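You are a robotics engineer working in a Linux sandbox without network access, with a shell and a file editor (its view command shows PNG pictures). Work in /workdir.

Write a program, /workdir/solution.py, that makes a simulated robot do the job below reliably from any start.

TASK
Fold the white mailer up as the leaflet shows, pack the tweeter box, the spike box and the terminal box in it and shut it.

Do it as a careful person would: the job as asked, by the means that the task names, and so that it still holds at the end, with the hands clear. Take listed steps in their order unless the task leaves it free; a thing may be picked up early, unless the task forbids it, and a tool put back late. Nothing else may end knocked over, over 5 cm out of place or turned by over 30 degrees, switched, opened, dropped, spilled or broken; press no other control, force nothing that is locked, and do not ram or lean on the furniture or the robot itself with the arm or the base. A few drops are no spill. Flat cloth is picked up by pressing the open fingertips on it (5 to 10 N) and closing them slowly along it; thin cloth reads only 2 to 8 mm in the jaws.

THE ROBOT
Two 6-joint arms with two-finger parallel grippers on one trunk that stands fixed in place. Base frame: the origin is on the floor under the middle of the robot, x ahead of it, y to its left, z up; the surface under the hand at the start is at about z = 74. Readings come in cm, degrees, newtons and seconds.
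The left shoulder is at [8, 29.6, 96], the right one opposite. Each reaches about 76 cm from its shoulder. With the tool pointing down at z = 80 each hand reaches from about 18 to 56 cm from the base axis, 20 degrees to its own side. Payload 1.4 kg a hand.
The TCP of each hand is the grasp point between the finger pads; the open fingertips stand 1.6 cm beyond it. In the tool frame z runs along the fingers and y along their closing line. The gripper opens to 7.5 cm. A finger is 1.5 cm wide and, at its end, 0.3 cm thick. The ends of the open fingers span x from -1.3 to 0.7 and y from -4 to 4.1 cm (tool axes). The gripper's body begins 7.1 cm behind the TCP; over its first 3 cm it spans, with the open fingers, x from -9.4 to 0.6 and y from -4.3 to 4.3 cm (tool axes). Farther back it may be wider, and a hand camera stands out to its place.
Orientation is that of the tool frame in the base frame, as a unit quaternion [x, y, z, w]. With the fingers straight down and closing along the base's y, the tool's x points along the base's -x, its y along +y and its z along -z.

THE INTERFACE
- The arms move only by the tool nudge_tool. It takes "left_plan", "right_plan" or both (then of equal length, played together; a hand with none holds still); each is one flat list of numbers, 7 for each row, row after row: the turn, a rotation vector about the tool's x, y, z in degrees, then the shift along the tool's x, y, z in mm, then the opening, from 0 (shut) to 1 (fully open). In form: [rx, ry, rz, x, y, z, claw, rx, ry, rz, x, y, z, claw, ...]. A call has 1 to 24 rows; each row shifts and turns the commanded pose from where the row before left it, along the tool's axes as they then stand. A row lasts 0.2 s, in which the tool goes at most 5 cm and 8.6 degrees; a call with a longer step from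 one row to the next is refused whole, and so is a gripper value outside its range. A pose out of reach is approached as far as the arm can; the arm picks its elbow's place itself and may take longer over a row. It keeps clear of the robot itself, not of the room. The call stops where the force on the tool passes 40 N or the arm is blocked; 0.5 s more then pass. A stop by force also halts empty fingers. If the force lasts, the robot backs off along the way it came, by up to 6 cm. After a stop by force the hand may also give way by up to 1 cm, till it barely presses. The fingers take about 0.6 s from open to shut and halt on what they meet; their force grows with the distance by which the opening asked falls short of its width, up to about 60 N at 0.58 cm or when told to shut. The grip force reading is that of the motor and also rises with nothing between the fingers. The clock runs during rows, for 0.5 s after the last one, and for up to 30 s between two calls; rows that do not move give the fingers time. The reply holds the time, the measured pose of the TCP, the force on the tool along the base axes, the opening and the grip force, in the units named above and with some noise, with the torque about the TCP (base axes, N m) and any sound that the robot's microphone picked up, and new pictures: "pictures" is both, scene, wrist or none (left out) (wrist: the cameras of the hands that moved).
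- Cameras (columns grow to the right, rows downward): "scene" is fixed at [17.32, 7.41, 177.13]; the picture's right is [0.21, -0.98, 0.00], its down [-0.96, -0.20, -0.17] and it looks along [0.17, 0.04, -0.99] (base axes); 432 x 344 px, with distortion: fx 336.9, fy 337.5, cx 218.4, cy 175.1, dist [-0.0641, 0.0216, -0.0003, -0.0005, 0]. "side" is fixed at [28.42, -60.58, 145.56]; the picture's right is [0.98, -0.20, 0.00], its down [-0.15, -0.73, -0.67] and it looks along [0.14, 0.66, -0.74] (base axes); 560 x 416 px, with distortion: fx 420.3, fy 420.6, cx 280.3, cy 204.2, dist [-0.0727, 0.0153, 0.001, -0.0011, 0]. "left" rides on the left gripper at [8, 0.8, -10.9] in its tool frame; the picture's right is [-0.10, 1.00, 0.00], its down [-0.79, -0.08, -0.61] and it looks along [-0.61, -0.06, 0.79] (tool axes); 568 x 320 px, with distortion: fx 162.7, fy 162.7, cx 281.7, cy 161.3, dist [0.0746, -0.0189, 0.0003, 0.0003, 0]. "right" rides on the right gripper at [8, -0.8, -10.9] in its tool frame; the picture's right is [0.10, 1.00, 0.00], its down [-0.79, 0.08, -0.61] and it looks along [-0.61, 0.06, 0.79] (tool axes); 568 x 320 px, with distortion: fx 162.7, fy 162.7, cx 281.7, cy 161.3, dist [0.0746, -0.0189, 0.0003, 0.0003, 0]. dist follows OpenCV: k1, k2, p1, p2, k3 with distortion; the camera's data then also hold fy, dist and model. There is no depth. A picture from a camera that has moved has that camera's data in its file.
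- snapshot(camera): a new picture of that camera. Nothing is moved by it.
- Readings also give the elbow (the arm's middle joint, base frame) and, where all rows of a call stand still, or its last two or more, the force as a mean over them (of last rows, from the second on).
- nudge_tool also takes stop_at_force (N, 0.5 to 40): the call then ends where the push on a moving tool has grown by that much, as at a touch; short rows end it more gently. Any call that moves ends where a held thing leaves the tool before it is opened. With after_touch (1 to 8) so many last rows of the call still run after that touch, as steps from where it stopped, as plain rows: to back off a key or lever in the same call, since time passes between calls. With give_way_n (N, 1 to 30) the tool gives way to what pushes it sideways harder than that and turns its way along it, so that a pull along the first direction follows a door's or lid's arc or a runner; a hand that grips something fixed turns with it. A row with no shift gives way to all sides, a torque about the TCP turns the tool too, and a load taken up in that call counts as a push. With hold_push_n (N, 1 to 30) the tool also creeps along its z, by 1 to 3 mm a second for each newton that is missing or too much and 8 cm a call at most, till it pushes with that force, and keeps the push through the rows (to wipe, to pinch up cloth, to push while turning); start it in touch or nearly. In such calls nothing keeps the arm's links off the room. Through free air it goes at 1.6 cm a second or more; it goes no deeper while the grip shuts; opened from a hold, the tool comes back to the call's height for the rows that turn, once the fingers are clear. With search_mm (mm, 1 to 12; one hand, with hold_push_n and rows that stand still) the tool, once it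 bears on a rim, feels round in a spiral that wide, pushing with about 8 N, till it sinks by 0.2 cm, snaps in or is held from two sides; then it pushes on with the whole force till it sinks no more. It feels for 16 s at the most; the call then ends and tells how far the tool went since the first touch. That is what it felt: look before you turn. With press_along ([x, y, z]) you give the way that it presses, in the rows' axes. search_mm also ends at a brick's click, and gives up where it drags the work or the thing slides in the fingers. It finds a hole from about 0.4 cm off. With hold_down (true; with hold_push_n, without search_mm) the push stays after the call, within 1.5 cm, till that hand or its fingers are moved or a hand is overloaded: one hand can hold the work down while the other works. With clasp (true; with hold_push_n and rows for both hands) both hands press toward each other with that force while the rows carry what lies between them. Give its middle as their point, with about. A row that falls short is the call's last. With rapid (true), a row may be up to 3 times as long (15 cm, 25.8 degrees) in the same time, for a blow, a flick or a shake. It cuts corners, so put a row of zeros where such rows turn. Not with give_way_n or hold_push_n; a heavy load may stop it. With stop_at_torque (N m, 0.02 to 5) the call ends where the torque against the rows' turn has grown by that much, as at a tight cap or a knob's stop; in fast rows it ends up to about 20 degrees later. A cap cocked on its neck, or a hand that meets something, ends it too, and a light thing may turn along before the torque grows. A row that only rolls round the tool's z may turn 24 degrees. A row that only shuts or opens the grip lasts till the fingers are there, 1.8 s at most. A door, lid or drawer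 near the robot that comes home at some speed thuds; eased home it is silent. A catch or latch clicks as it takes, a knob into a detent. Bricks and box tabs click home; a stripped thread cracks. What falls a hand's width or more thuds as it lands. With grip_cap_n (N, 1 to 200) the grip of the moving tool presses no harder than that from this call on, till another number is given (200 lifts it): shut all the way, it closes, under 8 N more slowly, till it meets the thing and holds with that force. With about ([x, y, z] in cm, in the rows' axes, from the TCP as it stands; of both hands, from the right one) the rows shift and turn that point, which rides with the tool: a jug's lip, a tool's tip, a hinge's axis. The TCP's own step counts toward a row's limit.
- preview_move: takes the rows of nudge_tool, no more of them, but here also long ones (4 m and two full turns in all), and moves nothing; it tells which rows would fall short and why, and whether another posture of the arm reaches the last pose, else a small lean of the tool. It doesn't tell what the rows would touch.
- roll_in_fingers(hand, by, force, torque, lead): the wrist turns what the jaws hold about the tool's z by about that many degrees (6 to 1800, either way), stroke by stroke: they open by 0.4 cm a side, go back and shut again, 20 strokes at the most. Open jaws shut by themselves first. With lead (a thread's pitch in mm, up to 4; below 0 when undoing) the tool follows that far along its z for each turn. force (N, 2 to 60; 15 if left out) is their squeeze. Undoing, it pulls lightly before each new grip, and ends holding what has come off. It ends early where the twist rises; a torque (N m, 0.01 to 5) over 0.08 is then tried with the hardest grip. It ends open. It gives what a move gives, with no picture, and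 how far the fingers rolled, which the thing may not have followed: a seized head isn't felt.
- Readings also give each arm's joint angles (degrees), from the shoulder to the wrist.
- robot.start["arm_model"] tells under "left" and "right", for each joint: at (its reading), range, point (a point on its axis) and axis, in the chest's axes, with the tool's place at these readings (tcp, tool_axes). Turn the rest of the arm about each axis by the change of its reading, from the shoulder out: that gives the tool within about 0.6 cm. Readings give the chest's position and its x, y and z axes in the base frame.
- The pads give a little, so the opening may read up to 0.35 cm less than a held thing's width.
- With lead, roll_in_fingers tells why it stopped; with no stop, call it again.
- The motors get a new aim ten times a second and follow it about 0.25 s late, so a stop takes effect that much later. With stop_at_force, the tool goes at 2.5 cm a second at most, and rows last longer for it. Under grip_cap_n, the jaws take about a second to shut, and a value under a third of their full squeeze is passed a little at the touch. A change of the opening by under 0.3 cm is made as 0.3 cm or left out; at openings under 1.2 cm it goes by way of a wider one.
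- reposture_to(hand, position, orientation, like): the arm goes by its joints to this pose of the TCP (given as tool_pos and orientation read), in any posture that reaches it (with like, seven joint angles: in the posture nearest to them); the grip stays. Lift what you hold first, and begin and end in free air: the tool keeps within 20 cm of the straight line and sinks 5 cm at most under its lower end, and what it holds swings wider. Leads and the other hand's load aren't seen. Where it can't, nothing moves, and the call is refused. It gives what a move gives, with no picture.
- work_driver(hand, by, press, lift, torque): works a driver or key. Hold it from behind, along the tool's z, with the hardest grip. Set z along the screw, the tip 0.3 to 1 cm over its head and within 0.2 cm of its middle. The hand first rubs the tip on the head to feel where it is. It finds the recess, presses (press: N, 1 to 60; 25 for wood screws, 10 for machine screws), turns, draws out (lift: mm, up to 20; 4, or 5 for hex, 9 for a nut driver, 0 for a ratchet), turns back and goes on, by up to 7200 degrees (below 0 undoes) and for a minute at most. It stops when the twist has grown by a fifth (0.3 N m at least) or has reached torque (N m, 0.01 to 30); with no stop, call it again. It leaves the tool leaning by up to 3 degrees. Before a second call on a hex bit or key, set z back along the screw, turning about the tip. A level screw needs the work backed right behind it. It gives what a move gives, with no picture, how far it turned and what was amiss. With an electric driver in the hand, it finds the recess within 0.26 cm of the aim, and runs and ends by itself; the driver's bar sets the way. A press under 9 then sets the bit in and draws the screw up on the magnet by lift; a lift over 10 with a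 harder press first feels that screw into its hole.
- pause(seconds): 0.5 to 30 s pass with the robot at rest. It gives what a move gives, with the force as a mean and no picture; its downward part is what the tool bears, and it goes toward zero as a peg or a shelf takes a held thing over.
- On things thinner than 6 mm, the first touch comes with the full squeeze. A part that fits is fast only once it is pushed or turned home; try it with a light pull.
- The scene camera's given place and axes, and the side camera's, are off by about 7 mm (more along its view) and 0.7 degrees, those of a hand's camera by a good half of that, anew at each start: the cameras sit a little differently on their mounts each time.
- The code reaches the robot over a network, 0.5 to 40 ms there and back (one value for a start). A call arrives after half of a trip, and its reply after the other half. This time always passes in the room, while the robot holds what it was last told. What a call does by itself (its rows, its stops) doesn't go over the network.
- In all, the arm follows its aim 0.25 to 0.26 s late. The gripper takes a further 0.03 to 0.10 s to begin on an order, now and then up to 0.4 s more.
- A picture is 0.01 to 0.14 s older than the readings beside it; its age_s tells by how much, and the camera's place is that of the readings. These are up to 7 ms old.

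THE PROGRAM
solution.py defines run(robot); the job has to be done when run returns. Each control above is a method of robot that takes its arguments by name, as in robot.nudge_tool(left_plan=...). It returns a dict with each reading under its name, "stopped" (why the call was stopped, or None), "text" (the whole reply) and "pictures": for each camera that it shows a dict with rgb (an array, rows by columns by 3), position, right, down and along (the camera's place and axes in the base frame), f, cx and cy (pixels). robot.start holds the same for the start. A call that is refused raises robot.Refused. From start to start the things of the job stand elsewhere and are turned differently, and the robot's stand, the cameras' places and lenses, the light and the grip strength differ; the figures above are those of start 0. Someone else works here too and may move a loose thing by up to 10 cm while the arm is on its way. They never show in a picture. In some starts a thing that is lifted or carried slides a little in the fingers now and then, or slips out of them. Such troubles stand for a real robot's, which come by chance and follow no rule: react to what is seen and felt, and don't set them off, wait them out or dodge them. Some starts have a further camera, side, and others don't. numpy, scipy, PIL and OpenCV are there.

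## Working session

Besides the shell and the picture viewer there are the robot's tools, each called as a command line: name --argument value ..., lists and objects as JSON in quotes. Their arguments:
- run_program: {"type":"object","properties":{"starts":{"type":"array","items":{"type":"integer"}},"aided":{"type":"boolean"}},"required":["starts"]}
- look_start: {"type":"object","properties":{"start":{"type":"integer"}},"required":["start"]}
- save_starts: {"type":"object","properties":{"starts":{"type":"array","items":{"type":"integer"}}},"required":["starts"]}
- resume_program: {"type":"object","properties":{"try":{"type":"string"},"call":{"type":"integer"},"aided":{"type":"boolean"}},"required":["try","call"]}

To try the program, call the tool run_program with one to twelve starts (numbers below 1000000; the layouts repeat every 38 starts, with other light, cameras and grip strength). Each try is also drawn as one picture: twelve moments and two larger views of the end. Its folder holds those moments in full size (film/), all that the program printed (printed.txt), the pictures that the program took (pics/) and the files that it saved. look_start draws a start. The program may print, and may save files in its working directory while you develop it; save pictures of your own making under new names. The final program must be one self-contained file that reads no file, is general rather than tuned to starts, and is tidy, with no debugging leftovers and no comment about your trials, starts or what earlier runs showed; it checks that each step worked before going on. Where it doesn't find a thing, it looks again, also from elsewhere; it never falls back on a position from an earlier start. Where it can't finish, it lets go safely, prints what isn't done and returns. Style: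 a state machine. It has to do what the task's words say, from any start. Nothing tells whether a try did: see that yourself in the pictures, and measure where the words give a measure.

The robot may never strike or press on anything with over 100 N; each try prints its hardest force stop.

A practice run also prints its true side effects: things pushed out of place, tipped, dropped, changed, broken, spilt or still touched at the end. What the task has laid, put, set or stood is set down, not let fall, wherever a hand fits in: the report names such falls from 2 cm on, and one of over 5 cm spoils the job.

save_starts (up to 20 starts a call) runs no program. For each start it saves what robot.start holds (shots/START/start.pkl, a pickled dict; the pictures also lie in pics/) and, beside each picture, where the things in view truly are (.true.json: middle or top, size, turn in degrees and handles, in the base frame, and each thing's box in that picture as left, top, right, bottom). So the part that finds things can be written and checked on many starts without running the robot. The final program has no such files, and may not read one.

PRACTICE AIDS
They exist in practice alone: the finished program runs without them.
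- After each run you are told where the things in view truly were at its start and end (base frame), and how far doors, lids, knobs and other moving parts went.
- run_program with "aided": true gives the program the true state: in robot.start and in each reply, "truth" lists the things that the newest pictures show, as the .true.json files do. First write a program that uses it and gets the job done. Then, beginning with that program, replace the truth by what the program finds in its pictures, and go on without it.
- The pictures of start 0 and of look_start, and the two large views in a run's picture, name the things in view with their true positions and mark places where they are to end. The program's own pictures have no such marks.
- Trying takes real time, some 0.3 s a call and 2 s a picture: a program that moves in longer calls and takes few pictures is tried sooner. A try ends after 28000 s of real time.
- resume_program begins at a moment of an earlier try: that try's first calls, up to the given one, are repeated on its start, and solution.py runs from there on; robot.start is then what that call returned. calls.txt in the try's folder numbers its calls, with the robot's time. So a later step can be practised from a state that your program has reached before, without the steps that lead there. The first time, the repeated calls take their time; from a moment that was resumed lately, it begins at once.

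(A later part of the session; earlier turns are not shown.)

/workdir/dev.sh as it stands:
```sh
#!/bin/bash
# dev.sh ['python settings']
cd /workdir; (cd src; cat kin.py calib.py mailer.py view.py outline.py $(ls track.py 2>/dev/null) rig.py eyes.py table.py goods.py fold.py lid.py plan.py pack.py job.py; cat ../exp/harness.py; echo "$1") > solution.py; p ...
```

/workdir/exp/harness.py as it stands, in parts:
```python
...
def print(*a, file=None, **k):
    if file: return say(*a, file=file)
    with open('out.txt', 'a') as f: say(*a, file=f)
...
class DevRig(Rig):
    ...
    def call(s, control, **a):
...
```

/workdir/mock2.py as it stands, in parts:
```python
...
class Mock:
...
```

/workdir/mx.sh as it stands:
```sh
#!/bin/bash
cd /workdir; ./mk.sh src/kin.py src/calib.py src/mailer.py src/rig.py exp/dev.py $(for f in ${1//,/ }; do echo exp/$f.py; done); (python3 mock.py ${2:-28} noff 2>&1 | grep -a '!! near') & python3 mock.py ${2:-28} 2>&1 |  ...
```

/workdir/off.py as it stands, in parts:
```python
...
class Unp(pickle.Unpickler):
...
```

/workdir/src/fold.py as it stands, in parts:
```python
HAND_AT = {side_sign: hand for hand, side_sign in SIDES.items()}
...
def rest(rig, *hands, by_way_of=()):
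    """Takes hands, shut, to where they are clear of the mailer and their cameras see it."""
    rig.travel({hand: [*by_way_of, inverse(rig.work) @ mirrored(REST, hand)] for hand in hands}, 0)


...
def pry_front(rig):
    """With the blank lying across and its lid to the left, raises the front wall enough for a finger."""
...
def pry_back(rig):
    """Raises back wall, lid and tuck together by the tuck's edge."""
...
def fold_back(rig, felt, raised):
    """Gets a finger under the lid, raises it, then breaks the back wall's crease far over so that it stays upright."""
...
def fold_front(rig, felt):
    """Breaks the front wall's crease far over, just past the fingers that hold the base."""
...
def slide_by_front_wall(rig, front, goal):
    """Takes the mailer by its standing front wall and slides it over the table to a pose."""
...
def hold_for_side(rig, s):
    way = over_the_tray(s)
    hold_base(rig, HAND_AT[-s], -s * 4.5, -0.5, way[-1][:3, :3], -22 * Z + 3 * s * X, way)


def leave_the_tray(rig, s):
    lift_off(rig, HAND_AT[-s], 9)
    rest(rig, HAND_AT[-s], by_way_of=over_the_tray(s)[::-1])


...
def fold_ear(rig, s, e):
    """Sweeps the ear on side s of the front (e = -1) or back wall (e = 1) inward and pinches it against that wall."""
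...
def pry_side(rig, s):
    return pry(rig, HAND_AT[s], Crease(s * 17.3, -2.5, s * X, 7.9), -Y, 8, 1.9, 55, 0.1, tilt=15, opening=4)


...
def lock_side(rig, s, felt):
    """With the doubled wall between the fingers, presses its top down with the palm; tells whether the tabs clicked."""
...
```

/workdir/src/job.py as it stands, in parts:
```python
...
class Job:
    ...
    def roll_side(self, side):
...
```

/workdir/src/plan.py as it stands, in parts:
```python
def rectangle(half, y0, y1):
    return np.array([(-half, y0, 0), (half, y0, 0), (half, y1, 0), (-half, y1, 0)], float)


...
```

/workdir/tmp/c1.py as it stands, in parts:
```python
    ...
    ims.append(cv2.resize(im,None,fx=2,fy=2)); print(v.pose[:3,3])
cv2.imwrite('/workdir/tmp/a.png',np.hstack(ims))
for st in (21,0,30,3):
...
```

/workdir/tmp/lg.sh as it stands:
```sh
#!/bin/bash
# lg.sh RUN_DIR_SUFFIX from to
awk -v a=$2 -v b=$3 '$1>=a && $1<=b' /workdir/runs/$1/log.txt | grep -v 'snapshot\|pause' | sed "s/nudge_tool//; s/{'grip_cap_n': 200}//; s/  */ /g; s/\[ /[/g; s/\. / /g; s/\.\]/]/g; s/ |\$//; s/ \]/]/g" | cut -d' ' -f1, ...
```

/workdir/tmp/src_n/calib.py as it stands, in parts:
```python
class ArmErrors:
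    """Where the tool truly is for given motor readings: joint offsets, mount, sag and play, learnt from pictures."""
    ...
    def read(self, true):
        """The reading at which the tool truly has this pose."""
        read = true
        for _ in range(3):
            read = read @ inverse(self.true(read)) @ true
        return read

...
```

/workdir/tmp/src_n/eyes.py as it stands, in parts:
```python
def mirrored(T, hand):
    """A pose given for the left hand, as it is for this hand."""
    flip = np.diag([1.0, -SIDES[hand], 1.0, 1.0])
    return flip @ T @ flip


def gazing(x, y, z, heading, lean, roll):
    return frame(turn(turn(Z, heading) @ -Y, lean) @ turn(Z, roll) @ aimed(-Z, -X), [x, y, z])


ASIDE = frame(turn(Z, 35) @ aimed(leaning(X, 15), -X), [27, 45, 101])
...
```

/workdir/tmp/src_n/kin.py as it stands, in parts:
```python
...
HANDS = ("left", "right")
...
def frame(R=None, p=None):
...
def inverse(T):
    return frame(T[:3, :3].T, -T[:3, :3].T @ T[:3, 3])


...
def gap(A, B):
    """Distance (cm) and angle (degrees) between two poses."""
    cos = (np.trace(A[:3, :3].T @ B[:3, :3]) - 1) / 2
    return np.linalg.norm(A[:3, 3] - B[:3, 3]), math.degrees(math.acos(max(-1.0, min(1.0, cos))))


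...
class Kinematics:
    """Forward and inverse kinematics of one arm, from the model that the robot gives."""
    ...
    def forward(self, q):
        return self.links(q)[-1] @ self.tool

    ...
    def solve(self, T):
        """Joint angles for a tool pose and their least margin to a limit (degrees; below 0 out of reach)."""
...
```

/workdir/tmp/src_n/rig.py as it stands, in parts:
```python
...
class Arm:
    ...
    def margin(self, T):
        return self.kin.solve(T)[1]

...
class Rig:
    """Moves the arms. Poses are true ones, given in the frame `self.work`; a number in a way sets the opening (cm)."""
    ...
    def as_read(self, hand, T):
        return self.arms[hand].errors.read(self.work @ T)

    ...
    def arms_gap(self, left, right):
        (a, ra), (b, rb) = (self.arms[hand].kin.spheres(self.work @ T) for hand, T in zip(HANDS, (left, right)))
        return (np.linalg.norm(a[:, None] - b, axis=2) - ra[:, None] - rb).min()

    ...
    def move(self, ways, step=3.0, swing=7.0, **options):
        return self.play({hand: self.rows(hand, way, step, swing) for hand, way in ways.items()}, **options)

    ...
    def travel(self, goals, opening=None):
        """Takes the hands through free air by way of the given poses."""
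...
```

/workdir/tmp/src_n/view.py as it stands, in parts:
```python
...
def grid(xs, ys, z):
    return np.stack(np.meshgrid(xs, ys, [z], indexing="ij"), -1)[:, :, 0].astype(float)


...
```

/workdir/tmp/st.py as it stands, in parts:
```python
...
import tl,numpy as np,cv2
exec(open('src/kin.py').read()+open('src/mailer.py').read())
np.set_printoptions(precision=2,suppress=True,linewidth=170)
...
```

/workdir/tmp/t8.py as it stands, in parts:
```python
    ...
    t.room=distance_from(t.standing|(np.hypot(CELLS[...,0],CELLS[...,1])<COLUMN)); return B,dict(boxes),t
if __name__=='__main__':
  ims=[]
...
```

```bash
cd /workdir; cat > tmp/j1.py <<'E'
import pickle,sys,glob
exec(open('src/kin.py').read()); exec(open('src/mailer.py').read()); exec(open('src/calib.py').read())
np.set_printoptions(precision=2,suppress=True,linewidth=200)
def load(d):
    K={}
    for h,dd in pickle.load(open(d+'/kin.pkl','rb')).items():
        k=Kinematics.__new__(Kinematics); k.__dict__=dd; K[h]=k
    recs=[];f=open(d+'/joints.pkl','rb')
    while 1:
        try: recs.append(pickle.load(f))
        except EOFError: break
    return K,recs
def poses(plan,aim):
    rows=np.array(plan).reshape(-1,7); Ts=[aim]
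    for r in rows[::-1]:
        D=frame(cv2.Rodrigues(np.radians(r[:3]))[0],r[3:6]/10); Ts.append(Ts[-1]@inverse(D))
    return Ts[::-1]
if __name__=='__main__':
  import matplotlib; matplotlib.use('Agg'); import matplotlib.pyplot as plt
  fig,ax=plt.subplots(4,6,figsize=(18,10))
  for i,d in enumerate(sorted(glob.glob('runs/086*'))):
    K,recs=load(d)
    for h in HANDS:
        k=K[h]; E=ArmErrors(k); last=None; pts=[]
        for n,st,D in recs:
            plan,aim,rd,F,ja=D[h]
            qa=k.solve(aim)[0]; qr=k.solve(rd)[0]
            if last is not None: pts.append((qr-last,qa-qr,qr))
            last=qr
        P=np.array(pts)
        for j in range(6): ax[i,j].plot(np.clip(P[:,0,j],-6,6),P[:,1,j],'.'); ax[i,j].set_title(d[-7:]+' j%d'%j); ax[i,j].grid(True)
  plt.tight_layout(); plt.savefig('tmp/a.png',dpi=80)
E
python3 tmp/j1.py
```

```text
Traceback (most recent call last):
  File "/workdir/tmp/j1.py", line 19, in <module>
    import matplotlib; matplotlib.use('Agg'); import matplotlib.pyplot as plt
    ^^^^^^^^^^^^^^^^^
ModuleNotFoundError: No module named 'matplotlib'
```

```bash
cd /workdir; python3 - <<'E'
s=open('tmp/j1.py').read()
s=s[:s.index("if __name__")]+'''
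def plot(img,x0,y0,w,h,xs,ys,xr,yr,col,title=''):
    cv2.rectangle(img,(x0,y0),(x0+w,y0+h),(0,0,0),1); f=lambda x,y:(int(x0+w*(.5+x/xr/2)),int(y0+h*(.5-y/yr/2)))
    cv2.line(img,f(-xr,0),f(xr,0),(200,200,200)); cv2.line(img,f(0,-yr),f(0,yr),(200,200,200)); cv2.putText(img,title+' +-%g'%yr,(x0+3,y0+12),0,.4,(0,0,0))
    for x,y in zip(xs,ys): cv2.circle(img,f(np.clip(x,-xr,xr),np.clip(y,-yr,yr)),2,col,-1)
if __name__=='__main__':
  img=np.full((4*190,6*230,3),255,np.uint8)
  for i,d in enumerate(sorted(glob.glob('runs/086*'))):
    K,recs=load(d)
    for h in HANDS:
        k=K[h]; last=None; pts=[]
        for n,st,D in recs:
            plan,aim,rd,F,ja=D[h]
            qa=k.solve(aim)[0]; qr=k.solve(rd)[0]
            if last is not None: pts.append((qr-last,qa-qr,qr))
            last=qr
        P=np.array(pts)
        for j in range(6): plot(img,230*j,190*i,225,185,P[:,0,j],P[:,1,j],6,[2,2,2,6,4,4][j],(255,0,0) if h=='left' else (0,0,255),d[-7:]+' j%d'%j)
  cv2.imwrite('tmp/a.png',img)
'''
open('tmp/j1.py','w').write(s)
E
python3 tmp/j1.py
```

```text
(no output)
```

View /workdir/tmp/a.png

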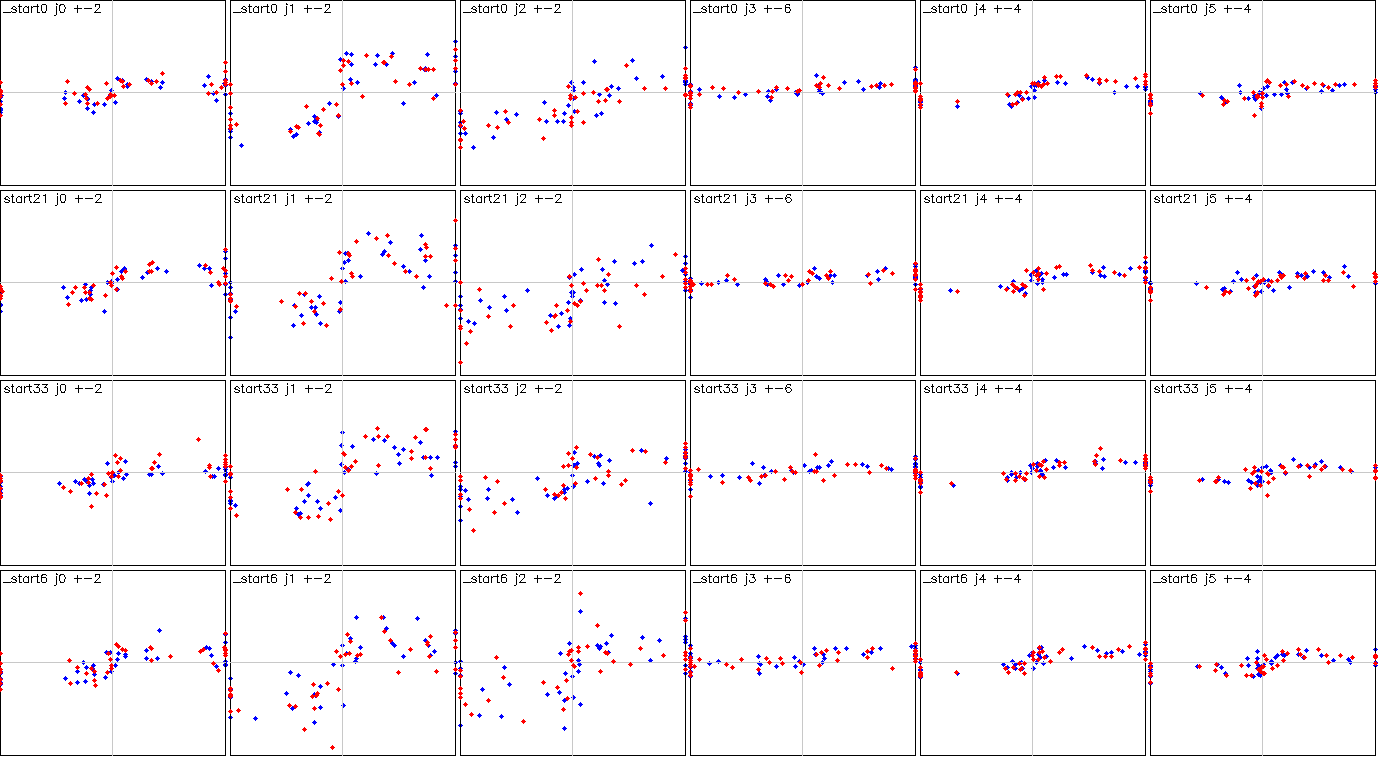

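```bash
cd /workdir; cat > tmp/e1.py <<'E'
def show(rig,h,tag):
    A=rig.arms[h]; print(tag, 'joint lag',(A.kin.solve(A.aim)[0]-A.kin.solve(A.reading)[0]).round(1), 'pos',(A.aim[:3,3]-A.reading[:3,3]).round(2), 't %.1f'%rig.t)
def MAIN(job):
    rig=job.rig; h='right'; A=rig.arms[h]
    rig.travel({hand: mirrored(ASIDE, hand) for hand in HANDS}, 0); show(rig,h,'aside')
    r=rig.call('preview_move',right_plan=[0,0,0,0,0,0,0]); print(r['text']); print([k for k in r])
    def sync(T):
        r=rig.call('reposture_to',hand=h,position=[float(v) for v in T[:3,3]],orientation=[float(v) for v in Rot.from_matrix(T[:3,:3]).as_quat()],like=A.joints); A.aim=T; return r
    A.joints=rig.call('pause',seconds=.5)['right_joint angles']
    r=sync(A.aim); print(r['text'][:200]); show(rig,h,'sync same')
    for k in range(2):
        rig.travel({h: mirrored(gazing(40,20,88,0,0,0),h)}); show(rig,h,'there'); rig.travel({h: mirrored(ASIDE,h)}); show(rig,h,'back')
    rig.travel({'left': gazing(40,6,88,0,0,0), h: mirrored(gazing(40,20,88,0,0,0),h)})
    r=rig.move({h: mirrored(gazing(40,0,88,0,0,0),h)}); print(r['text'][:400]); show(rig,h,'oor')
    rig.travel({h: mirrored(gazing(40,20,88,0,0,0),h)}); show(rig,h,'there'); rig.travel({h: mirrored(ASIDE,h)}); show(rig,h,'back')
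    A.joints=rig.call('pause',seconds=.5)['right_joint angles']
    r=sync(A.aim); show(rig,h,'sync same')
    rig.travel({h: mirrored(gazing(40,20,88,0,0,0),h)}); show(rig,h,'there'); rig.travel({h: mirrored(ASIDE,h)}); show(rig,h,'back')
    show(rig,'left','left')
E
./dev.sh "$(cat tmp/e1.py)"
```

```text
(no output)
```

run_program --starts '[0]'

```text
start 0: the program ran to its end; ended at 29 s after 16 calls; force stops 0; side effects: none; picture: runs/087_start0/film.png
truly, at the start (base frame, cm): white mailer middle [26.9, 12.8, 74.1], turned -57.0 degrees; tweeter box middle [37.5, 42.6, 74.9], turned -129.0 degrees; white mailer inside top [27.3, 13.0, 74.3], turned -57.0 degrees; spike box middle [22.4, -27.4, 74.8], turned 129.0 degrees; terminal box middle [48.7, -8.6, 74.8], turned -101.0 degrees; white mailer right inner wall middle [39.0, -5.5, 74.1], turned to 0.0 degrees (shut 90.0, open 0.0); white mailer right wall top middle [36.9, -2.2, 74.1], turned to 0.0 degrees (shut 90.0, open 0.0); white mailer right front ear middle [26.1, -3.0, 74.1], turned to -0.0 degrees (shut 90.0, open 0.0); white mailer right outer wall middle [34.7, 1.1, 74.1], turned to -0.0 degrees (shut 90.0, open 0.0); white mailer left back ear middle [27.8, 28.5, 74.1], turned to 0.0 degrees (shut 90.0, open 0.0); white mailer back wall middle [34.9, 18.0, 74.1], turned to -0.0 degrees (shut 90.0, open 0.0); white mailer left lid wing middle [36.2, 33.1, 74.1], turned to 0.0 degrees (shut 90.0, open 0.0); white mailer lid middle [42.8, 23.2, 74.1], turned to -0.0 degrees (shut 90.0, open 0.0); white mailer left outer wall middle [19.2, 24.4, 74.1], turned to -0.0 degrees (shut 90.0, open 0.0); white mailer right back ear middle [41.8, 7.4, 74.1], turned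 to 0.0 degrees (shut 90.0, open 0.0); white mailer left wall top middle [17.0, 27.8, 74.1], turned to 0.0 degrees (shut 90.0, open 0.0)
truly, at the end (base frame, cm): white mailer middle [26.9, 12.8, 74.1], turned -57.0 degrees; tweeter box middle [37.5, 42.6, 74.9], turned -129.0 degrees; white mailer inside top [27.3, 13.0, 74.3], turned -57.0 degrees; spike box middle [22.4, -27.4, 74.8], turned 129.0 degrees; terminal box middle [48.7, -8.6, 74.8], turned -101.0 degrees; white mailer right back ear middle [41.8, 7.4, 74.1], turned to 0.0 degrees (shut 90.0, open 0.0); white mailer right outer wall middle [34.7, 1.1, 74.1], turned to -0.0 degrees (shut 90.0, open 0.0); white mailer right wall top middle [36.9, -2.2, 74.1], turned to 0.0 degrees (shut 90.0, open 0.0); white mailer right lid wing middle [49.3, 13.2, 74.1], turned to 0.0 degrees (shut 90.0, open 0.0); white mailer right inner wall middle [39.0, -5.5, 74.1], turned to 0.0 degrees (shut 90.0, open 0.0); white mailer back wall middle [34.9, 18.0, 74.1], turned to -0.0 degrees (shut 90.0, open 0.0); white mailer lid middle [42.8, 23.2, 74.1], turned to -0.0 degrees (shut 90.0, open 0.0); white mailer right front ear middle [26.1, -3.0, 74.1], turned to -0.0 degrees (shut 90.0, open 0.0); white mailer front wall middle [19.0, 7.5, 74.1], turned to -0.0 degrees (shut 90.0, open 0.0); red lead middle [26.4, -53.0, 74.3]; white mailer tuck flap middle [50.3, 28.2, 74.1], turned to -0.0 degrees (shut 90.0, open 0.0)
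truly, parts that move: white mailer right inner wall turns from 90 (shut) to 0 (open) degrees: 0 at the start, 0 to 0 on the way, 0 at the end; white mailer right wall top turns from 90 (shut) to 0 (open) degrees: 0 at the start, 0 to 0 on the way, 0 at the end; white mailer right front ear turns from 90 (shut) to 0 (open) degrees: -0 at the start, -0 to -0 on the way, -0 at the end; white mailer right outer wall turns from 90 (shut) to 0 (open) degrees: -0 at the start, -0 to -0 on the way, -0 at the end; white mailer left back ear turns from 90 (shut) to 0 (open) degrees: 0 at the start, 0 to 0 on the way, 0 at the end; white mailer back wall turns from 90 (shut) to 0 (open) degrees: -0 at the start, -0 to -0 on the way, -0 at the end; white mailer left lid wing turns from 90 (shut) to 0 (open) degrees: 0 at the start, 0 to 0 on the way, 0 at the end; white mailer lid turns from 90 (shut) to 0 (open) degrees: -0 at the start, -0 to -0 on the way, -0 at the end
DONE
```

```bash
cd /workdir; cat runs/087_start0/out.txt | cut -c1-330
```

```text
aside joint lag [-0.1 -0.8  0.7 -0.2 -0.2 -0.4] pos [-0.21  0.12  0.03] t 3.0
every row is in reach
['stopped', 'text', 'every row is in reach', 'pictures']
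time_s: 4.7
left_tool_pos: [27.26, 45.1, 100.7]
left_orientation: [-0.298, 0.947, 0.043, 0.115]
left_force: [0.7, -0.4, 0.9]
left_torque: [0.02, 0.01, -0.02]
left_opening: 0.0
left_grasp_force: 45.2
l
sync same joint lag [-0.1 -0.8  0.7 -0.2 -0.2 -0.5] pos [-0.21  0.11  0.03] t 4.7
there joint lag [ 0.1  1.2 -0.9 -0.2 -0.2  0.1] pos [ 0.36  0.21 -0.41] t 7.1
back joint lag [-0.2 -0.5  0.3  0.3 -0.  -0.4] pos [-0.3   0.08  0.07] t 9.4
there joint lag [-0.   0.5 -0.5 -0.1 -0.1  0.2] pos [ 0.24  0.09 -0.11] t 11.8
back joint lag [-0.2 -0.4  0.2  0.6 -0.2 -0.2] pos [-0.31  0.17  0.05] t 14.1
  >>10 right hand out of reach, : row 5 (row 5: the arm would meet the other arm; short by 2.8 cm and 0.0 degrees)
time_s: 18.8
left_tool_pos: [40.05, 6.08, 87.83]
left_orientation: [-0.001, 1.0, -0.003, -0.003]
left_force: [-0.4, 1.0, -0.2]
left_torque: [0.03, 0.0, -0.02]
left_opening: 0.0
left_grasp_force: 45.9
left_joint angles: [31.7, 43.9, 0.0, 67.2, 69.0, 89.6, 31.9]
left_elbow: [23.3, 19.31, 115.0]
right_tool_pos: [39.77, -8.62, 87.6]
right_orientation: [-0.003, 1.0, 0.002, -0.003]
right_force: [-2.1, -
oor joint lag [0. 0. 0. 0. 0. 0.] pos [0. 0. 0.] t 18.8
there joint lag [-0.4 -1.3  0.5 -0.2 -0.1 -0.8] pos [ 0.04 -0.25  0.56] t 20.1
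back joint lag [-0.7 -1.3  1.2 -0.  -0.4 -1.1] pos [-0.62  0.08 -0.02] t 22.5
sync same joint lag [-0.3 -0.7  0.7 -0.2 -0.4 -0.4] pos [-0.25  0.12 -0.02] t 24.2
there joint lag [-0.   0.7 -0.8  0.  -0.3  0.1] pos [ 0.27  0.14 -0.13] t 26.5
back joint lag [-0.4 -0.6  0.3  0.6 -0.1 -0.5] pos [-0.45  0.09  0.1 ] t 28.9
left joint lag [ 0.1  0.6 -0.3  0.1 -0.   0. ] pos [-0.05 -0.1  -0.28] t 28.9
DONE
t=29 real 21
```

```bash
cd /workdir; cat mock2.py off.py tmp/m3.py; grep -n "def gripper_blocks" -A14 src/view.py
```

```text
"""kinematic stand-in + checks; exec after off.py"""
for f in ''.split():
    if os.path.exists(f'/workdir/src/{f}.py'): exec(compile(open(f'/workdir/src/{f}.py').read(),f'src/{f}.py','exec'))
class Mock:
    class Refused(Exception): pass
    def __init__(s, st):
        s.start=tl.start(st); s.r={k:v for k,v in s.start.items() if k not in('arm_model',)}; s.r['text']=''; s.r['stopped']=None
        s.T={h:frame(Rot.from_quat(s.r[h+'_orientation']).as_matrix(),s.r[h+'_tool_pos']) for h in HANDS}; s.calls=0; s.log=[]; s.width=0
    def nudge_tool(s, left_plan=None, right_plan=None, **o):
        s.calls+=1
        for h,p in zip(HANDS,(left_plan,right_plan)):
            if p is None: continue
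            p=np.reshape(p,(-1,7)); assert len(p)<=24; n=len(p)
            for row in p:
                assert np.linalg.norm(row[:3])<=8.6 and np.linalg.norm(row[3:6])<=50 and 0<=row[6]<=1, row
                s.T[h]=s.T[h]@frame(Rot.from_rotvec(np.radians(row[:3])).as_matrix(),row[3:6]/10); s.r[h+'_opening']=max(s.width,7.5*row[6])
            s.r[h+'_tool_pos']=list(s.T[h][:3,3]); s.r[h+'_orientation']=list(Rot.from_matrix(s.T[h][:3,:3]).as_quat())
        s.r['time_s']+=.5+.2*n
        return dict(s.r)
    def preview_move(s,**o): s.previews=getattr(s,'previews',0)+1; return {'text':'every row is in reach'}
    def snapshot(s,camera): return dict(s.r)
    def pause(s,seconds): s.r['time_s']+=seconds; return dict(s.r)
def hand_points(w, hand):
    P, tag = [], []
    for d in np.arange(0, 7.2, .7):
        for x in np.linspace(np.interp(d, [0, 5.3, 7.1], [-.8, -6, -8.3]), .5, 2 + int(d)):
            for t in (0, .5, 1):
                for sg in (-1, 1): P.append((x, sg * (w / 2 + t * min(.3 + .6 * d, 2.6)), TIP - d)); tag.append('tip' if d < 1.5 else 'finger')
    def box(name, *r):
        for p in np.stack(np.meshgrid(*[np.linspace(a, b, int((b - a) / 1.1) + 2) for a, b in r]), -1).reshape(-1, 3): P.append(p); tag.append(name)
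    cy = .8 if hand == 'left' else -.8
    box('plate', (-9.4, .6), (-4.5, 4.5), (-8.5, -6.5)); box('body', (-7.4, -1.4), (-3, 3), (-15, -9)); box('cam', (6.3, 10.3), (cy - 2.1, cy + 2.1), (-13.5, -9.8)); box('stalk', (-1, 6), (cy - .5, cy + .5), (-12.3, -11.3))
    return np.array(P, float), np.array(tag)
class CheckRig(Rig):
    folds={}; skip=(); tag=''; low=None; soft=False; quiet=False; worst=None
    def pushing(s,h,T,*a,**k): return Rig.pushing(s,h,T,*a,**k) if s.soft else T
    def say(s,*a):
        if not s.quiet: print('  !!',s.tag,*a)
    def play(s,plans,**o):
        n=max(len(p) for p in plans.values()); W=inverse(s.work)
        P={h:[plans[h][min(k,len(plans[h])-1)][0] if h in plans else s.arms[h].aim for k in range(n)] for h in HANDS}
        m=min(s.arms_gap(W@a,W@b) for a,b in zip(P['left'],P['right']))
        if m<.5: s.say('arms gap %.1f'%m)
        for h,p in plans.items():
            m=min((s.arms[h].margin(T),k) for k,(T,_) in enumerate(p))
            if m[0]<0: s.say('margin',h,'%.1f row %d'%m,s.arms[h].kin.solve(p[m[1]][0])[0])
            m=min(s.arms[h].body_clearance(T) for T in P[h])
            if m<.5: s.say('body %.1f'%m,h)
        F=panel_frames(s.folds); bad={}
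        for h,plan in plans.items():
            for k,(A,claw) in enumerate(plan):
                T=W@s.arms[h].errors.true(A); P,tag=hand_points(claw*JAWS,h); c,r=s.arms[h].kin.spheres(s.work@T); c=apply(W,c[13:]); r=r[13:]
                P=np.vstack([apply(T,P),c]); tag=np.r_[tag,['arm']*len(c)]; rad=np.r_[np.zeros(len(P)-len(c)),r]
                if s.low is not None: s.low.append(P[(P[:,2]-rad<2.6)&(rad==0)])
                m=tag!='tip'; P,tag,rad=P[m],tag[m],rad[m]
                for n in list(F)+['table']:
                    if any(w in n for w in s.skip): continue
                    if n=='table': d=P[:,2]-rad
                    else: p=apply(inverse(F[n]),P); d=np.hypot(np.maximum(0,-depth_inside(OUTLINES[n],p)),p[:,2]-CARD/2)-rad-CARD/2
                    i=d.argmin()
                    if d[i]<(.6 if n not in('base','table') else .3) and d[i]<bad.get((h,n),(9,))[0]: bad[h,n]=(d[i],tag[i],k)
        if bad: s.say('near call',s.robot.calls+1,'; '.join('%s %s-%s %.1f r%d'%(h[0],v[1],n,v[0],v[2]) for (h,n),v in bad.items()))
        return Rig.play(s,plans,**o)
    def expect(s,tag,skip=(),**f): s.tag=tag; s.skip=skip; s.folds={**s.folds,**{k.replace('_',' '):v for k,v in f.items()}}
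"""offline helpers"""
import sys,time,pickle,glob,os; sys.path[:0]=['/workdir']
import tl
for f in 'kin calib mailer view outline track rig eyes table goods fold lid plan pack job'.split():
    if os.path.exists(f'/workdir/src/{f}.py'): exec(compile(open(f'/workdir/src/{f}.py').read(),f'src/{f}.py','exec'))
np.set_printoptions(precision=2,suppress=True,linewidth=170)
def unpack(d):
    v=View.__new__(View); v.__dict__.update(d); v.rgb=v.rgb.astype(np.float32)+4; v.wood=np.array([.37,.03]); return v
def setup(st):
    class R: start=tl.start(st)
    g=Rig(R); return g,Eyes(g)
def survey(st,run='078'):
    g,e=setup(st); V=[e.place(unpack(d)) for d in pickle.load(open(f'/workdir/runs/{run}_start{st}/views.pkl','rb'))]
    F=[v for v in V if v.camera not in HANDS]; H=[v for v in V if v.camera in HANDS]
    c=f'/workdir/tmp/cal_{run}_{st}.pkl'
    if os.path.exists(c):
        x,e.fixed,B=pickle.load(open(c,'rb'))
        for h in HANDS: g.arms[h].errors.x=x[h]
        for v in V: e.place(v)
    else:
        B=search_blank(F,(15,65),(-30,35),np.arange(0,360,4)); B=fit_mailer(F[:1],B,{},{},(8,4,3))[0]
        B=e.calibrate(H,F,B); pickle.dump(({h:g.arms[h].errors.x for h in HANDS},e.fixed,B),open(c,'wb'))
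    x,y,a=tl.flatpose(tl.truth(st)); M=level(x,y,np.degrees(a))
    return g,e,F,H,B,B@inverse(M)
class Unp(pickle.Unpickler):
    def persistent_load(s,i): return None if i=='robot' else globals().get(i) or globals()[i.replace('Dev','')]
def ck(run,n): return Unp(open(glob.glob(f'/workdir/runs/{run}/ck_{n}.pkl')[0],'rb')).load()
def look(run,n=None):
    d=pickle.load(open(run if n is None else f'/workdir/runs/{run}/look_{n:03d}.pkl','rb'))
    d['views']=[unpack_png(v) for v in d['views']]; return d
def unpack_png(d):
    v=View.__new__(View); v.__dict__.update(d); v.rgb=cv2.imdecode(v.rgb,1).astype(np.float32)+4; return v
exec(open('/workdir/off.py').read()); exec(open('/workdir/mock2.py').read())
class R2(CheckRig):
    def play(s,plans,**o):
        for h,p in plans.items():
            for T,_ in p:
                c,r=s.arms[h].kin.spheres(T); y=np.abs(c[:22,1]-s.work[1,3])+r[:22]; lo=c[:22,2]-r[:22]<82.5
                e=s.ext.setdefault((s.tag,h[0]),[0,0,99]); e[0]=max(e[0],y.max()); e[1]=max(e[1],y[lo].max() if lo.any() else 0); e[2]=min(e[2],s.arms[h].margin(T))
        return CheckRig.play(s,plans,**o)
    def say(s,*a):
        if n==-1 and ax==42 or 'near call' not in a[0]: print('  !!',s.tag,*a)
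for n,ax,ay in ((-1,36,-3),(-1,42,-3)):
    g=R2(Mock(28)); g.ext={}; g.work=level(ax,ay,90+90*n); rest(g,*HANDS); g.ext={}; print(n,ax,ay)
    g.expect('pf',('front',)); pry_front(g)
    g.expect('pb',('tuck','lid','wing'),front=20); pry_back(g)
    g.expect('fb',('tuck','lid','wing','back')); fold_back(g,0,False)
    g.expect('ff',('front',),back=85,lid=-19); fold_front(g,0)
    g.expect('sw',('front',),front=88); g.skip=tuple(PANELS); slide_by_front_wall(g,88,level(40,0,-90))
    print('  ',' '.join('%s%s %.0f/%.0f m%.0f'%(*k,*v) for k,v in g.ext.items()))
26:def gripper_blocks(opening):
27-    inner, wide = opening / 2 - 0.2, max(4.8, opening / 2 + 3.1)
28-    fingers = [[(back, s * inner, z0), (0.7, s * (inner + thick), z1)]
29-               for s in (-1, 1) for back, thick, z0, z1 in ((-2.2, 1.3, 0.3, 1.9), (-4.0, 2.2, -1.3, 0.3), (-8.5, 3.1, -6, -1.3))]
30-    return fingers + [[(-9.4, -wide, -9.2), (0.9, wide, -4.6)], [(-7.6, -3.4, -17), (-1.0, 3.4, -9)]]
31-
32-
33-class View:
34-    """A picture, the camera's pose, and the parts of the robot that stand in its way."""
35-
36-    def __init__(self, picture):
37-        self.focal = np.array([picture["f"], picture.get("fy", picture["f"])], float)
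38-        self.centre = np.array([picture["cx"], picture["cy"]], float)
39-        self.lens = np.array(picture.get("dist", np.zeros(5)), float)
40-        axes = np.array([picture["right"], picture["down"], picture["along"]], float).T
```

```bash
cd /workdir; grep -l "click" runs/*/printed.txt runs/*/out.txt runs/*/log.txt 2>/dev/null | tr '\n' ' '; f=$(grep -l "click" runs/*/printed.txt runs/*/log.txt | head -1); grep -B12 -A3 "click" $f | cut -c1-230 | head -40
```

```text
runs/064_start28/printed.txt runs/069_start28/printed.txt #150 t=233 [-10.04   1.6    1.7 ] [-10.12  -3.89   8.46] F [-1.4 -6.9 14.3] g 1.47 back=86 front=86 LbackE=90 LfrontE=90 Linner=121 Louter=90 Ltop=53 RbackE=-38 RfrontE=-7 d [-0.2  0.3] -2 
#152 t=235 squeeze 0.93 4.1 Linner=118 Ltop=62 d [-0.2  0.3] -2 
#154 t=236 [-10.29   1.6    1.53] [-10.26  -3.9    8.28] F [-0.8 -8.5 20.7] g 0.93 Linner=114 Ltop=66 d [-0.2  0.3] -2 
  >>155 heard: click, click
#156 t=237 [-10.32   1.58   1.3 ] [-10.24  -3.95   8.02] F [-1.8 -8.6 26.9] g 0.96 Linner=100 Ltop=80 d [-0.2  0.3] -2 
#158 t=240  back=88 front=88 Linner=99 Ltop=82 d [-0.2  0.4] -2 
#160 t=241  Linner=89 Ltop=92 d [-0.2  0.4] -2 
```

```bash
cd /workdir; for p in "0 217" "6 225" "9 316" "21 381" "30 247" "33 229" "33 271"; do set -- $p; echo "s$1"; tmp/lg.sh 084_start$1 $(($2+4)) $(($2+10)) | grep -v "^.* z .*F \[-\?[01] -\?[01] -\?[012]\]" | sed 's/ g 0.0//'; done
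```

```text
s0
221 l [-4.4 2.7 -0.1] z [-0 -0] aim [-5.1 4.4 -5.5] F [1 2 23]
224 r [-1.4 -2.2 2.3] z [-1 42] aim [-3.1 -2.9 -1.8] F [-0 -10 18]
225 r [-1.5 -2.1 2.1] z [-1 41] aim [-3.4 -3.3 -2.7] F [1 -12 21]
227 r [-1.4 -1.9 2.2] z [-1 43] aim [-1 -13 5.1] F [0 -3 3]
s6
229 l [-4.3 2.5 -0.2] z [0 -0] aim [-6 4.4 -6.4] F [0 2 25]
232 r [-1.5 -3.1 3.4] z [0 47] aim [-3.6 -2.7 -2.6] F [-1 -5 0]
233 r [-1.6 -2.3 2.2] z [-1 39] aim [-3.9 -3.1 -3.5] F [-3 -17 24]
235 r [-1.6 -1.8 1.4] z [-1 39] aim [-1 -13 5] F [1 -9 15]
s9
320 l [-4.1 2.6 0.1] z [1 -0] aim [-5.5 4.1 -5.4] F [-0 3 25]
323 r [-1.7 -3.9 3.8] z [-1 49] aim [-3.2 -2.9 -2] F [-0 -4 1]
324 r [-1.7 -3.2 3.3] z [-1 46] aim [-3.4 -3.3 -2.8] F [0 -4 3]
326 r [-1.7 -3.2 3.3] z [-1 46] aim [-1 -13 5] F [-1 -3 2]
s21
385 l [-4.5 2.7 0] z [-1 -1] aim [-5.7 4.6 -6.3] F [0 3 23]
388 r [-0.9 -0.8 3.8] z [1 45] aim [-2.8 -2.6 -0.9] F [-1 -5 9]
389 r [-0.9 -0.6 3.4] z [1 44] aim [-3.3 -3.4 -2.6] F [-2 -6 14]
s30
251 l [-4.4 2.8 0] z [0 -0] aim [-5.7 4.4 -6.2] F [-0 4 23]
254 r [-2 -2.9 1.9] z [-1 41] aim [-3.5 -2.9 -2.6] F [-1 -12 19]
255 r [-2 -2.8 1.7] z [-1 40] aim [-3.8 -3.3 -3.5] F [-0 -13 21]
s33
233 l [-4.3 2.6 -0] z [0 0] aim [-5.8 4.6 -6.6] F [1 2 25]
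236 r [-1.1 -3.9 3.7] z [-0 49] aim [-3.6 -2.5 -2.6] F [-0 -4 1]
237 r [-1.1 -3.6 3.5] z [-0 48] aim [-3.9 -2.9 -3.5] F [0 -5 -0]
239 r [-1.1 -3.6 3.5] z [-0 48] aim [-1 -13 5] F [1 -3 0]
s33
275 l [-4.1 2.5 0.1] z [0 -0] aim [-5.9 3.4 -4.9] F [-1 2 25]
279 r [-1.6 -0.4 2.6] z [-2 44] aim [-4.2 -4.6 -4.6] F [-1 -6 20]
281 r [-1.1 -0.5 2.7] z [0 45] aim [-1 -13 5] F [2 1 2]
```

```bash
cd /workdir; cat > tmp/m4.py <<'E'
exec(open('/workdir/off.py').read()); exec(open('/workdir/mock2.py').read())
class R2(CheckRig):
    soft=True; quiet=True
    def pushing(s,h,T,*a,**k):
        P=Rig.pushing(s,h,T,*a,**k); s.unloaded[h]=(s.as_read(h,P),s.as_read(h,T)); return P
    def play(s,plans,**o):
        n=max(len(p) for p in plans.values()); W=inverse(s.work)
        def other(h):
            a,u=s.unloaded.get(h,(None,None)); A=s.arms[h].aim
            return u if a is not None and gap(a,A)[0]<1.5 else A
        for mode in (0,1):
            P={h:[plans[h][min(k,len(plans[h])-1)][0] if h in plans else other(h) if mode else s.arms[h].aim for k in range(n)] for h in HANDS}
            m=min(s.arms_gap(W@a,W@b) for a,b in zip(P['left'],P['right'])); e=s.ext.setdefault(s.tag,[99,99,99]); e[mode]=min(e[mode],m)
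        e[2]=min(e[2],min(s.arms[h].margin(T) for h,p in plans.items() for T,_ in p))
        return Rig.play(s,plans,**o)
def rig_of(st,run='084'):
    j=Unp(open(sorted(glob.glob(f'runs/{run}_start{st}/ck_*.pkl'),key=lambda f:int(f.split('_')[-1][:-4]))[1],'rb')).load()
    g=R2(Mock(st)); g.ext={}; g.unloaded={}
    for h in HANDS: g.arms[h].errors.x=j.rig.arms[h].errors.x
    return g,j
if __name__=='__main__':
  for st in (0,6,9,21,30,33,2,23):
    g,j=rig_of(st); g.work=j.plan.across; rest(g,*HANDS); g.ext={}
    g.tag='pf'; pry_front(g); g.tag='pb'; pry_back(g); g.tag='fb'; fold_back(g,0,False); g.tag='ff'; fold_front(g,0)
    g.tag='sl'; slide_by_front_wall(g,88,j.plan.facing)
    for s in (1,-1):
        g.tag='ear%d'%s; hold_for_side(g,s); fold_ear(g,s,-1); fold_ear(g,s,1); rest(g,HAND_AT[s]); g.tag='side%d'%s; pry_side(g,s); roll_side(g,s,0); lock_side(g,s,0); rest(g,HAND_AT[s]); leave_the_tray(g,s)
    print(st,' '.join('%s %.1f/%.1f m%.0f'%(k,*v) for k,v in g.ext.items()))
E
python3 tmp/m4.py
```

```text
0 pf 3.7/0.6 m29 pb 20.8/17.6 m29 fb 7.0/3.1 m21 ff -1.0/1.5 m18 sl 7.1/7.1 m20 ear1 5.9/6.3 m8 side1 2.7/-0.0 m26 ear-1 6.0/6.4 m8 side-1 2.8/-0.0 m26
6 pf 3.2/-0.4 m29 pb 20.4/16.9 m29 fb 6.3/2.5 m21 ff -1.4/0.7 m16 sl 6.5/6.5 m21 ear1 5.2/6.2 m10 side1 1.7/-0.6 m25 ear-1 5.3/5.9 m12 side-1 1.9/-0.2 m26
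9 pf 2.3/-0.1 m27 pb 19.2/16.3 m27 fb 6.5/2.5 m21 ff -2.4/0.7 m15 sl 6.1/6.1 m18 ear1 5.1/4.6 m8 side1 1.3/-1.4 m24 ear-1 5.0/4.8 m11 side-1 0.7/-1.7 m27
21 pf 4.5/1.2 m25 pb 20.9/18.2 m25 fb 7.9/4.2 m18 ff -0.7/2.4 m11 sl 7.3/7.3 m18 ear1 6.5/6.1 m11 side1 2.5/0.0 m22 ear-1 6.6/6.2 m11 side-1 2.8/0.1 m23
30 pf 3.6/0.5 m27 pb 20.3/17.2 m27 fb 7.1/3.4 m18 ff -1.6/1.6 m10 sl 6.9/6.9 m18 ear1 5.9/5.2 m10 side1 2.1/-0.8 m24 ear-1 5.7/5.4 m12 side-1 1.8/-0.9 m25
33 pf 3.3/0.7 m26 pb 20.4/17.0 m25 fb 6.8/2.7 m17 ff -1.6/1.2 m7 sl 7.0/7.0 m15 ear1 5.4/5.9 m13 side1 1.5/-0.1 m22 ear-1 5.7/5.9 m8 side-1 1.4/-0.8 m26
2 pf 2.7/-0.2 m29 pb 19.8/17.0 m29 fb 6.4/2.5 m21 ff -1.8/0.6 m20 sl 6.5/6.5 m22 ear1 5.1/5.4 m10 side1 1.6/-1.1 m27 ear-1 5.0/5.3 m12 side-1 1.6/-0.9 m26
23 pf 2.7/-0.5 m25 pb 19.4/16.5 m27 fb 6.0/2.3 m19 ff -2.2/0.6 m3 sl 6.5/6.5 m12 ear1 5.0/4.8 m10 side1 1.6/-1.4 m25 ear-1 4.6/4.9 m13 side-1 1.2/-1.4 m25
```

```bash
cd /workdir; cat > tmp/j2.py <<'E'
exec(open('tmp/j1.py').read().split("def plot")[0])
rows=[]
for i,d in enumerate(sorted(glob.glob('runs/086*'))):
    K,recs=load(d)
    for hi,h in enumerate(HANDS):
        k=K[h]; E=ArmErrors(k); b=np.zeros(6); seq=[]
        for n,st,D in recs:
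            plan,aim,rd,F,ja=D[h]
            Q=np.array([k.solve(T)[0] for T in poses(plan,aim)]); qr=k.solve(rd)[0]
            seq.append((Q,qr,E.load(qr),aim,rd))
        rows.append((d,h,k,seq))
def states(seq,delta):
    b=np.zeros(6); out=[]
    for Q,*_ in seq:
        for dq in np.diff(Q,axis=0): b=np.clip(b+dq,-delta,delta)
        out.append(b/delta)
    return np.array(out)
delta=np.array([.25,.6,.4,.4,.35,.3])
for d,h,k,seq in rows:
    S=states(seq,delta); L=np.array([s[0][-1]-s[1] for s in seq]); G=np.array([s[2] for s in seq]); V=np.array([s[0][-1]-s[0][-2] for s in seq]); o=''; R=np.zeros_like(L)
    for j in range(6):
        A=np.c_[S[:,j],np.ones(len(S)),np.clip(V[:,j],-8,8)]
        if 1<=j<=4: A=np.c_[A,G[:,j-1]]
        x=np.linalg.lstsq(A,L[:,j],rcond=None)[0]; R[:,j]=L[:,j]-A@x; o+=' |'+' '.join('%.2f'%v for v in x)+' r%.2f'%R[:,j].std()
    e0=[np.linalg.norm(s[3][:3,3]-s[4][:3,3]) for s in seq]
    e1=[np.linalg.norm(k.forward(s[1]+r)[:3,3]-k.forward(s[1])[:3,3]) for s,r in zip(seq,R)]
    e2=[np.linalg.norm(k.forward(s[1]+l-st*delta)[:3,3]-k.forward(s[1])[:3,3]) for s,l,st in zip(seq,L,S)]
    print(d[-2:],h[0],o,'cart %.2f/%.2f -> %.2f/%.2f fixed %.2f/%.2f'%(np.mean(e0),max(e0),np.mean(e1),max(e1),np.mean(e2),max(e2)))
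E
python3 tmp/j2.py
```

```text
t0 l  |0.21 -0.03 -0.00 r0.12 |0.60 -0.02 -0.01 0.03 r0.27 |0.20 -0.20 0.12 0.05 r0.26 |0.19 0.07 0.08 0.15 r0.33 |0.37 -0.01 0.00 0.19 r0.17 |0.12 -0.04 0.07 r0.16 cart 0.36/0.96 -> 0.18/0.39 fixed 0.21/0.47
t0 r  |0.12 0.07 0.03 r0.16 |0.55 -0.04 -0.02 -0.01 r0.28 |0.29 -0.30 0.06 -0.01 r0.21 |0.11 0.25 0.07 -0.04 r0.30 |0.34 0.15 0.02 -0.06 r0.20 |0.27 -0.04 0.05 r0.22 cart 0.36/0.97 -> 0.19/0.33 fixed 0.25/0.53
21 l  |0.19 -0.03 0.04 r0.18 |0.56 0.01 -0.03 0.02 r0.28 |0.39 -0.20 0.01 -0.10 r0.28 |0.18 0.23 0.05 -0.01 r0.30 |0.22 0.03 0.06 -0.06 r0.18 |0.15 0.03 0.05 r0.22 cart 0.35/0.79 -> 0.20/0.42 fixed 0.22/0.51
21 r  |0.25 0.01 -0.02 r0.15 |0.54 0.12 -0.05 0.04 r0.32 |0.28 -0.38 0.06 -0.03 r0.34 |0.25 0.17 0.01 0.12 r0.29 |0.31 0.05 0.06 -0.04 r0.24 |0.24 -0.06 0.01 r0.19 cart 0.36/0.86 -> 0.20/0.42 fixed 0.25/0.48
33 l  |0.14 -0.12 0.01 r0.13 |0.50 -0.06 -0.00 0.02 r0.24 |0.31 -0.15 0.03 0.03 r0.24 |0.24 0.11 0.03 0.03 r0.29 |0.23 0.03 0.04 0.02 r0.19 |0.31 -0.08 0.01 r0.12 cart 0.35/0.87 -> 0.16/0.34 fixed 0.22/0.44
33 r  |0.32 -0.04 -0.05 r0.19 |0.50 -0.08 0.02 -0.04 r0.31 |0.26 -0.10 0.07 0.12 r0.26 |0.20 0.11 0.01 -0.29 r0.35 |0.26 0.04 0.04 -0.24 r0.23 |0.28 -0.15 -0.04 r0.26 cart 0.36/0.85 -> 0.20/0.49 fixed 0.23/0.51
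t6 l  |0.17 -0.03 0.05 r0.17 |0.50 -0.12 0.03 0.02 r0.32 |0.48 -0.11 0.01 -0.17 r0.37 |0.35 0.20 0.00 0.17 r0.39 |0.24 0.07 0.05 -0.15 r0.17 |0.28 -0.04 -0.01 r0.22 cart 0.39/0.85 -> 0.24/0.66 fixed 0.24/0.69
t6 r  |0.24 0.00 0.00 r0.18 |0.57 -0.22 -0.00 0.01 r0.32 |0.27 -0.06 0.08 -0.19 r0.39 |0.18 0.10 0.05 0.22 r0.36 |0.30 0.05 0.04 0.03 r0.20 |0.25 -0.09 0.05 r0.21 cart 0.38/0.95 -> 0.20/0.41 fixed 0.24/0.51
```

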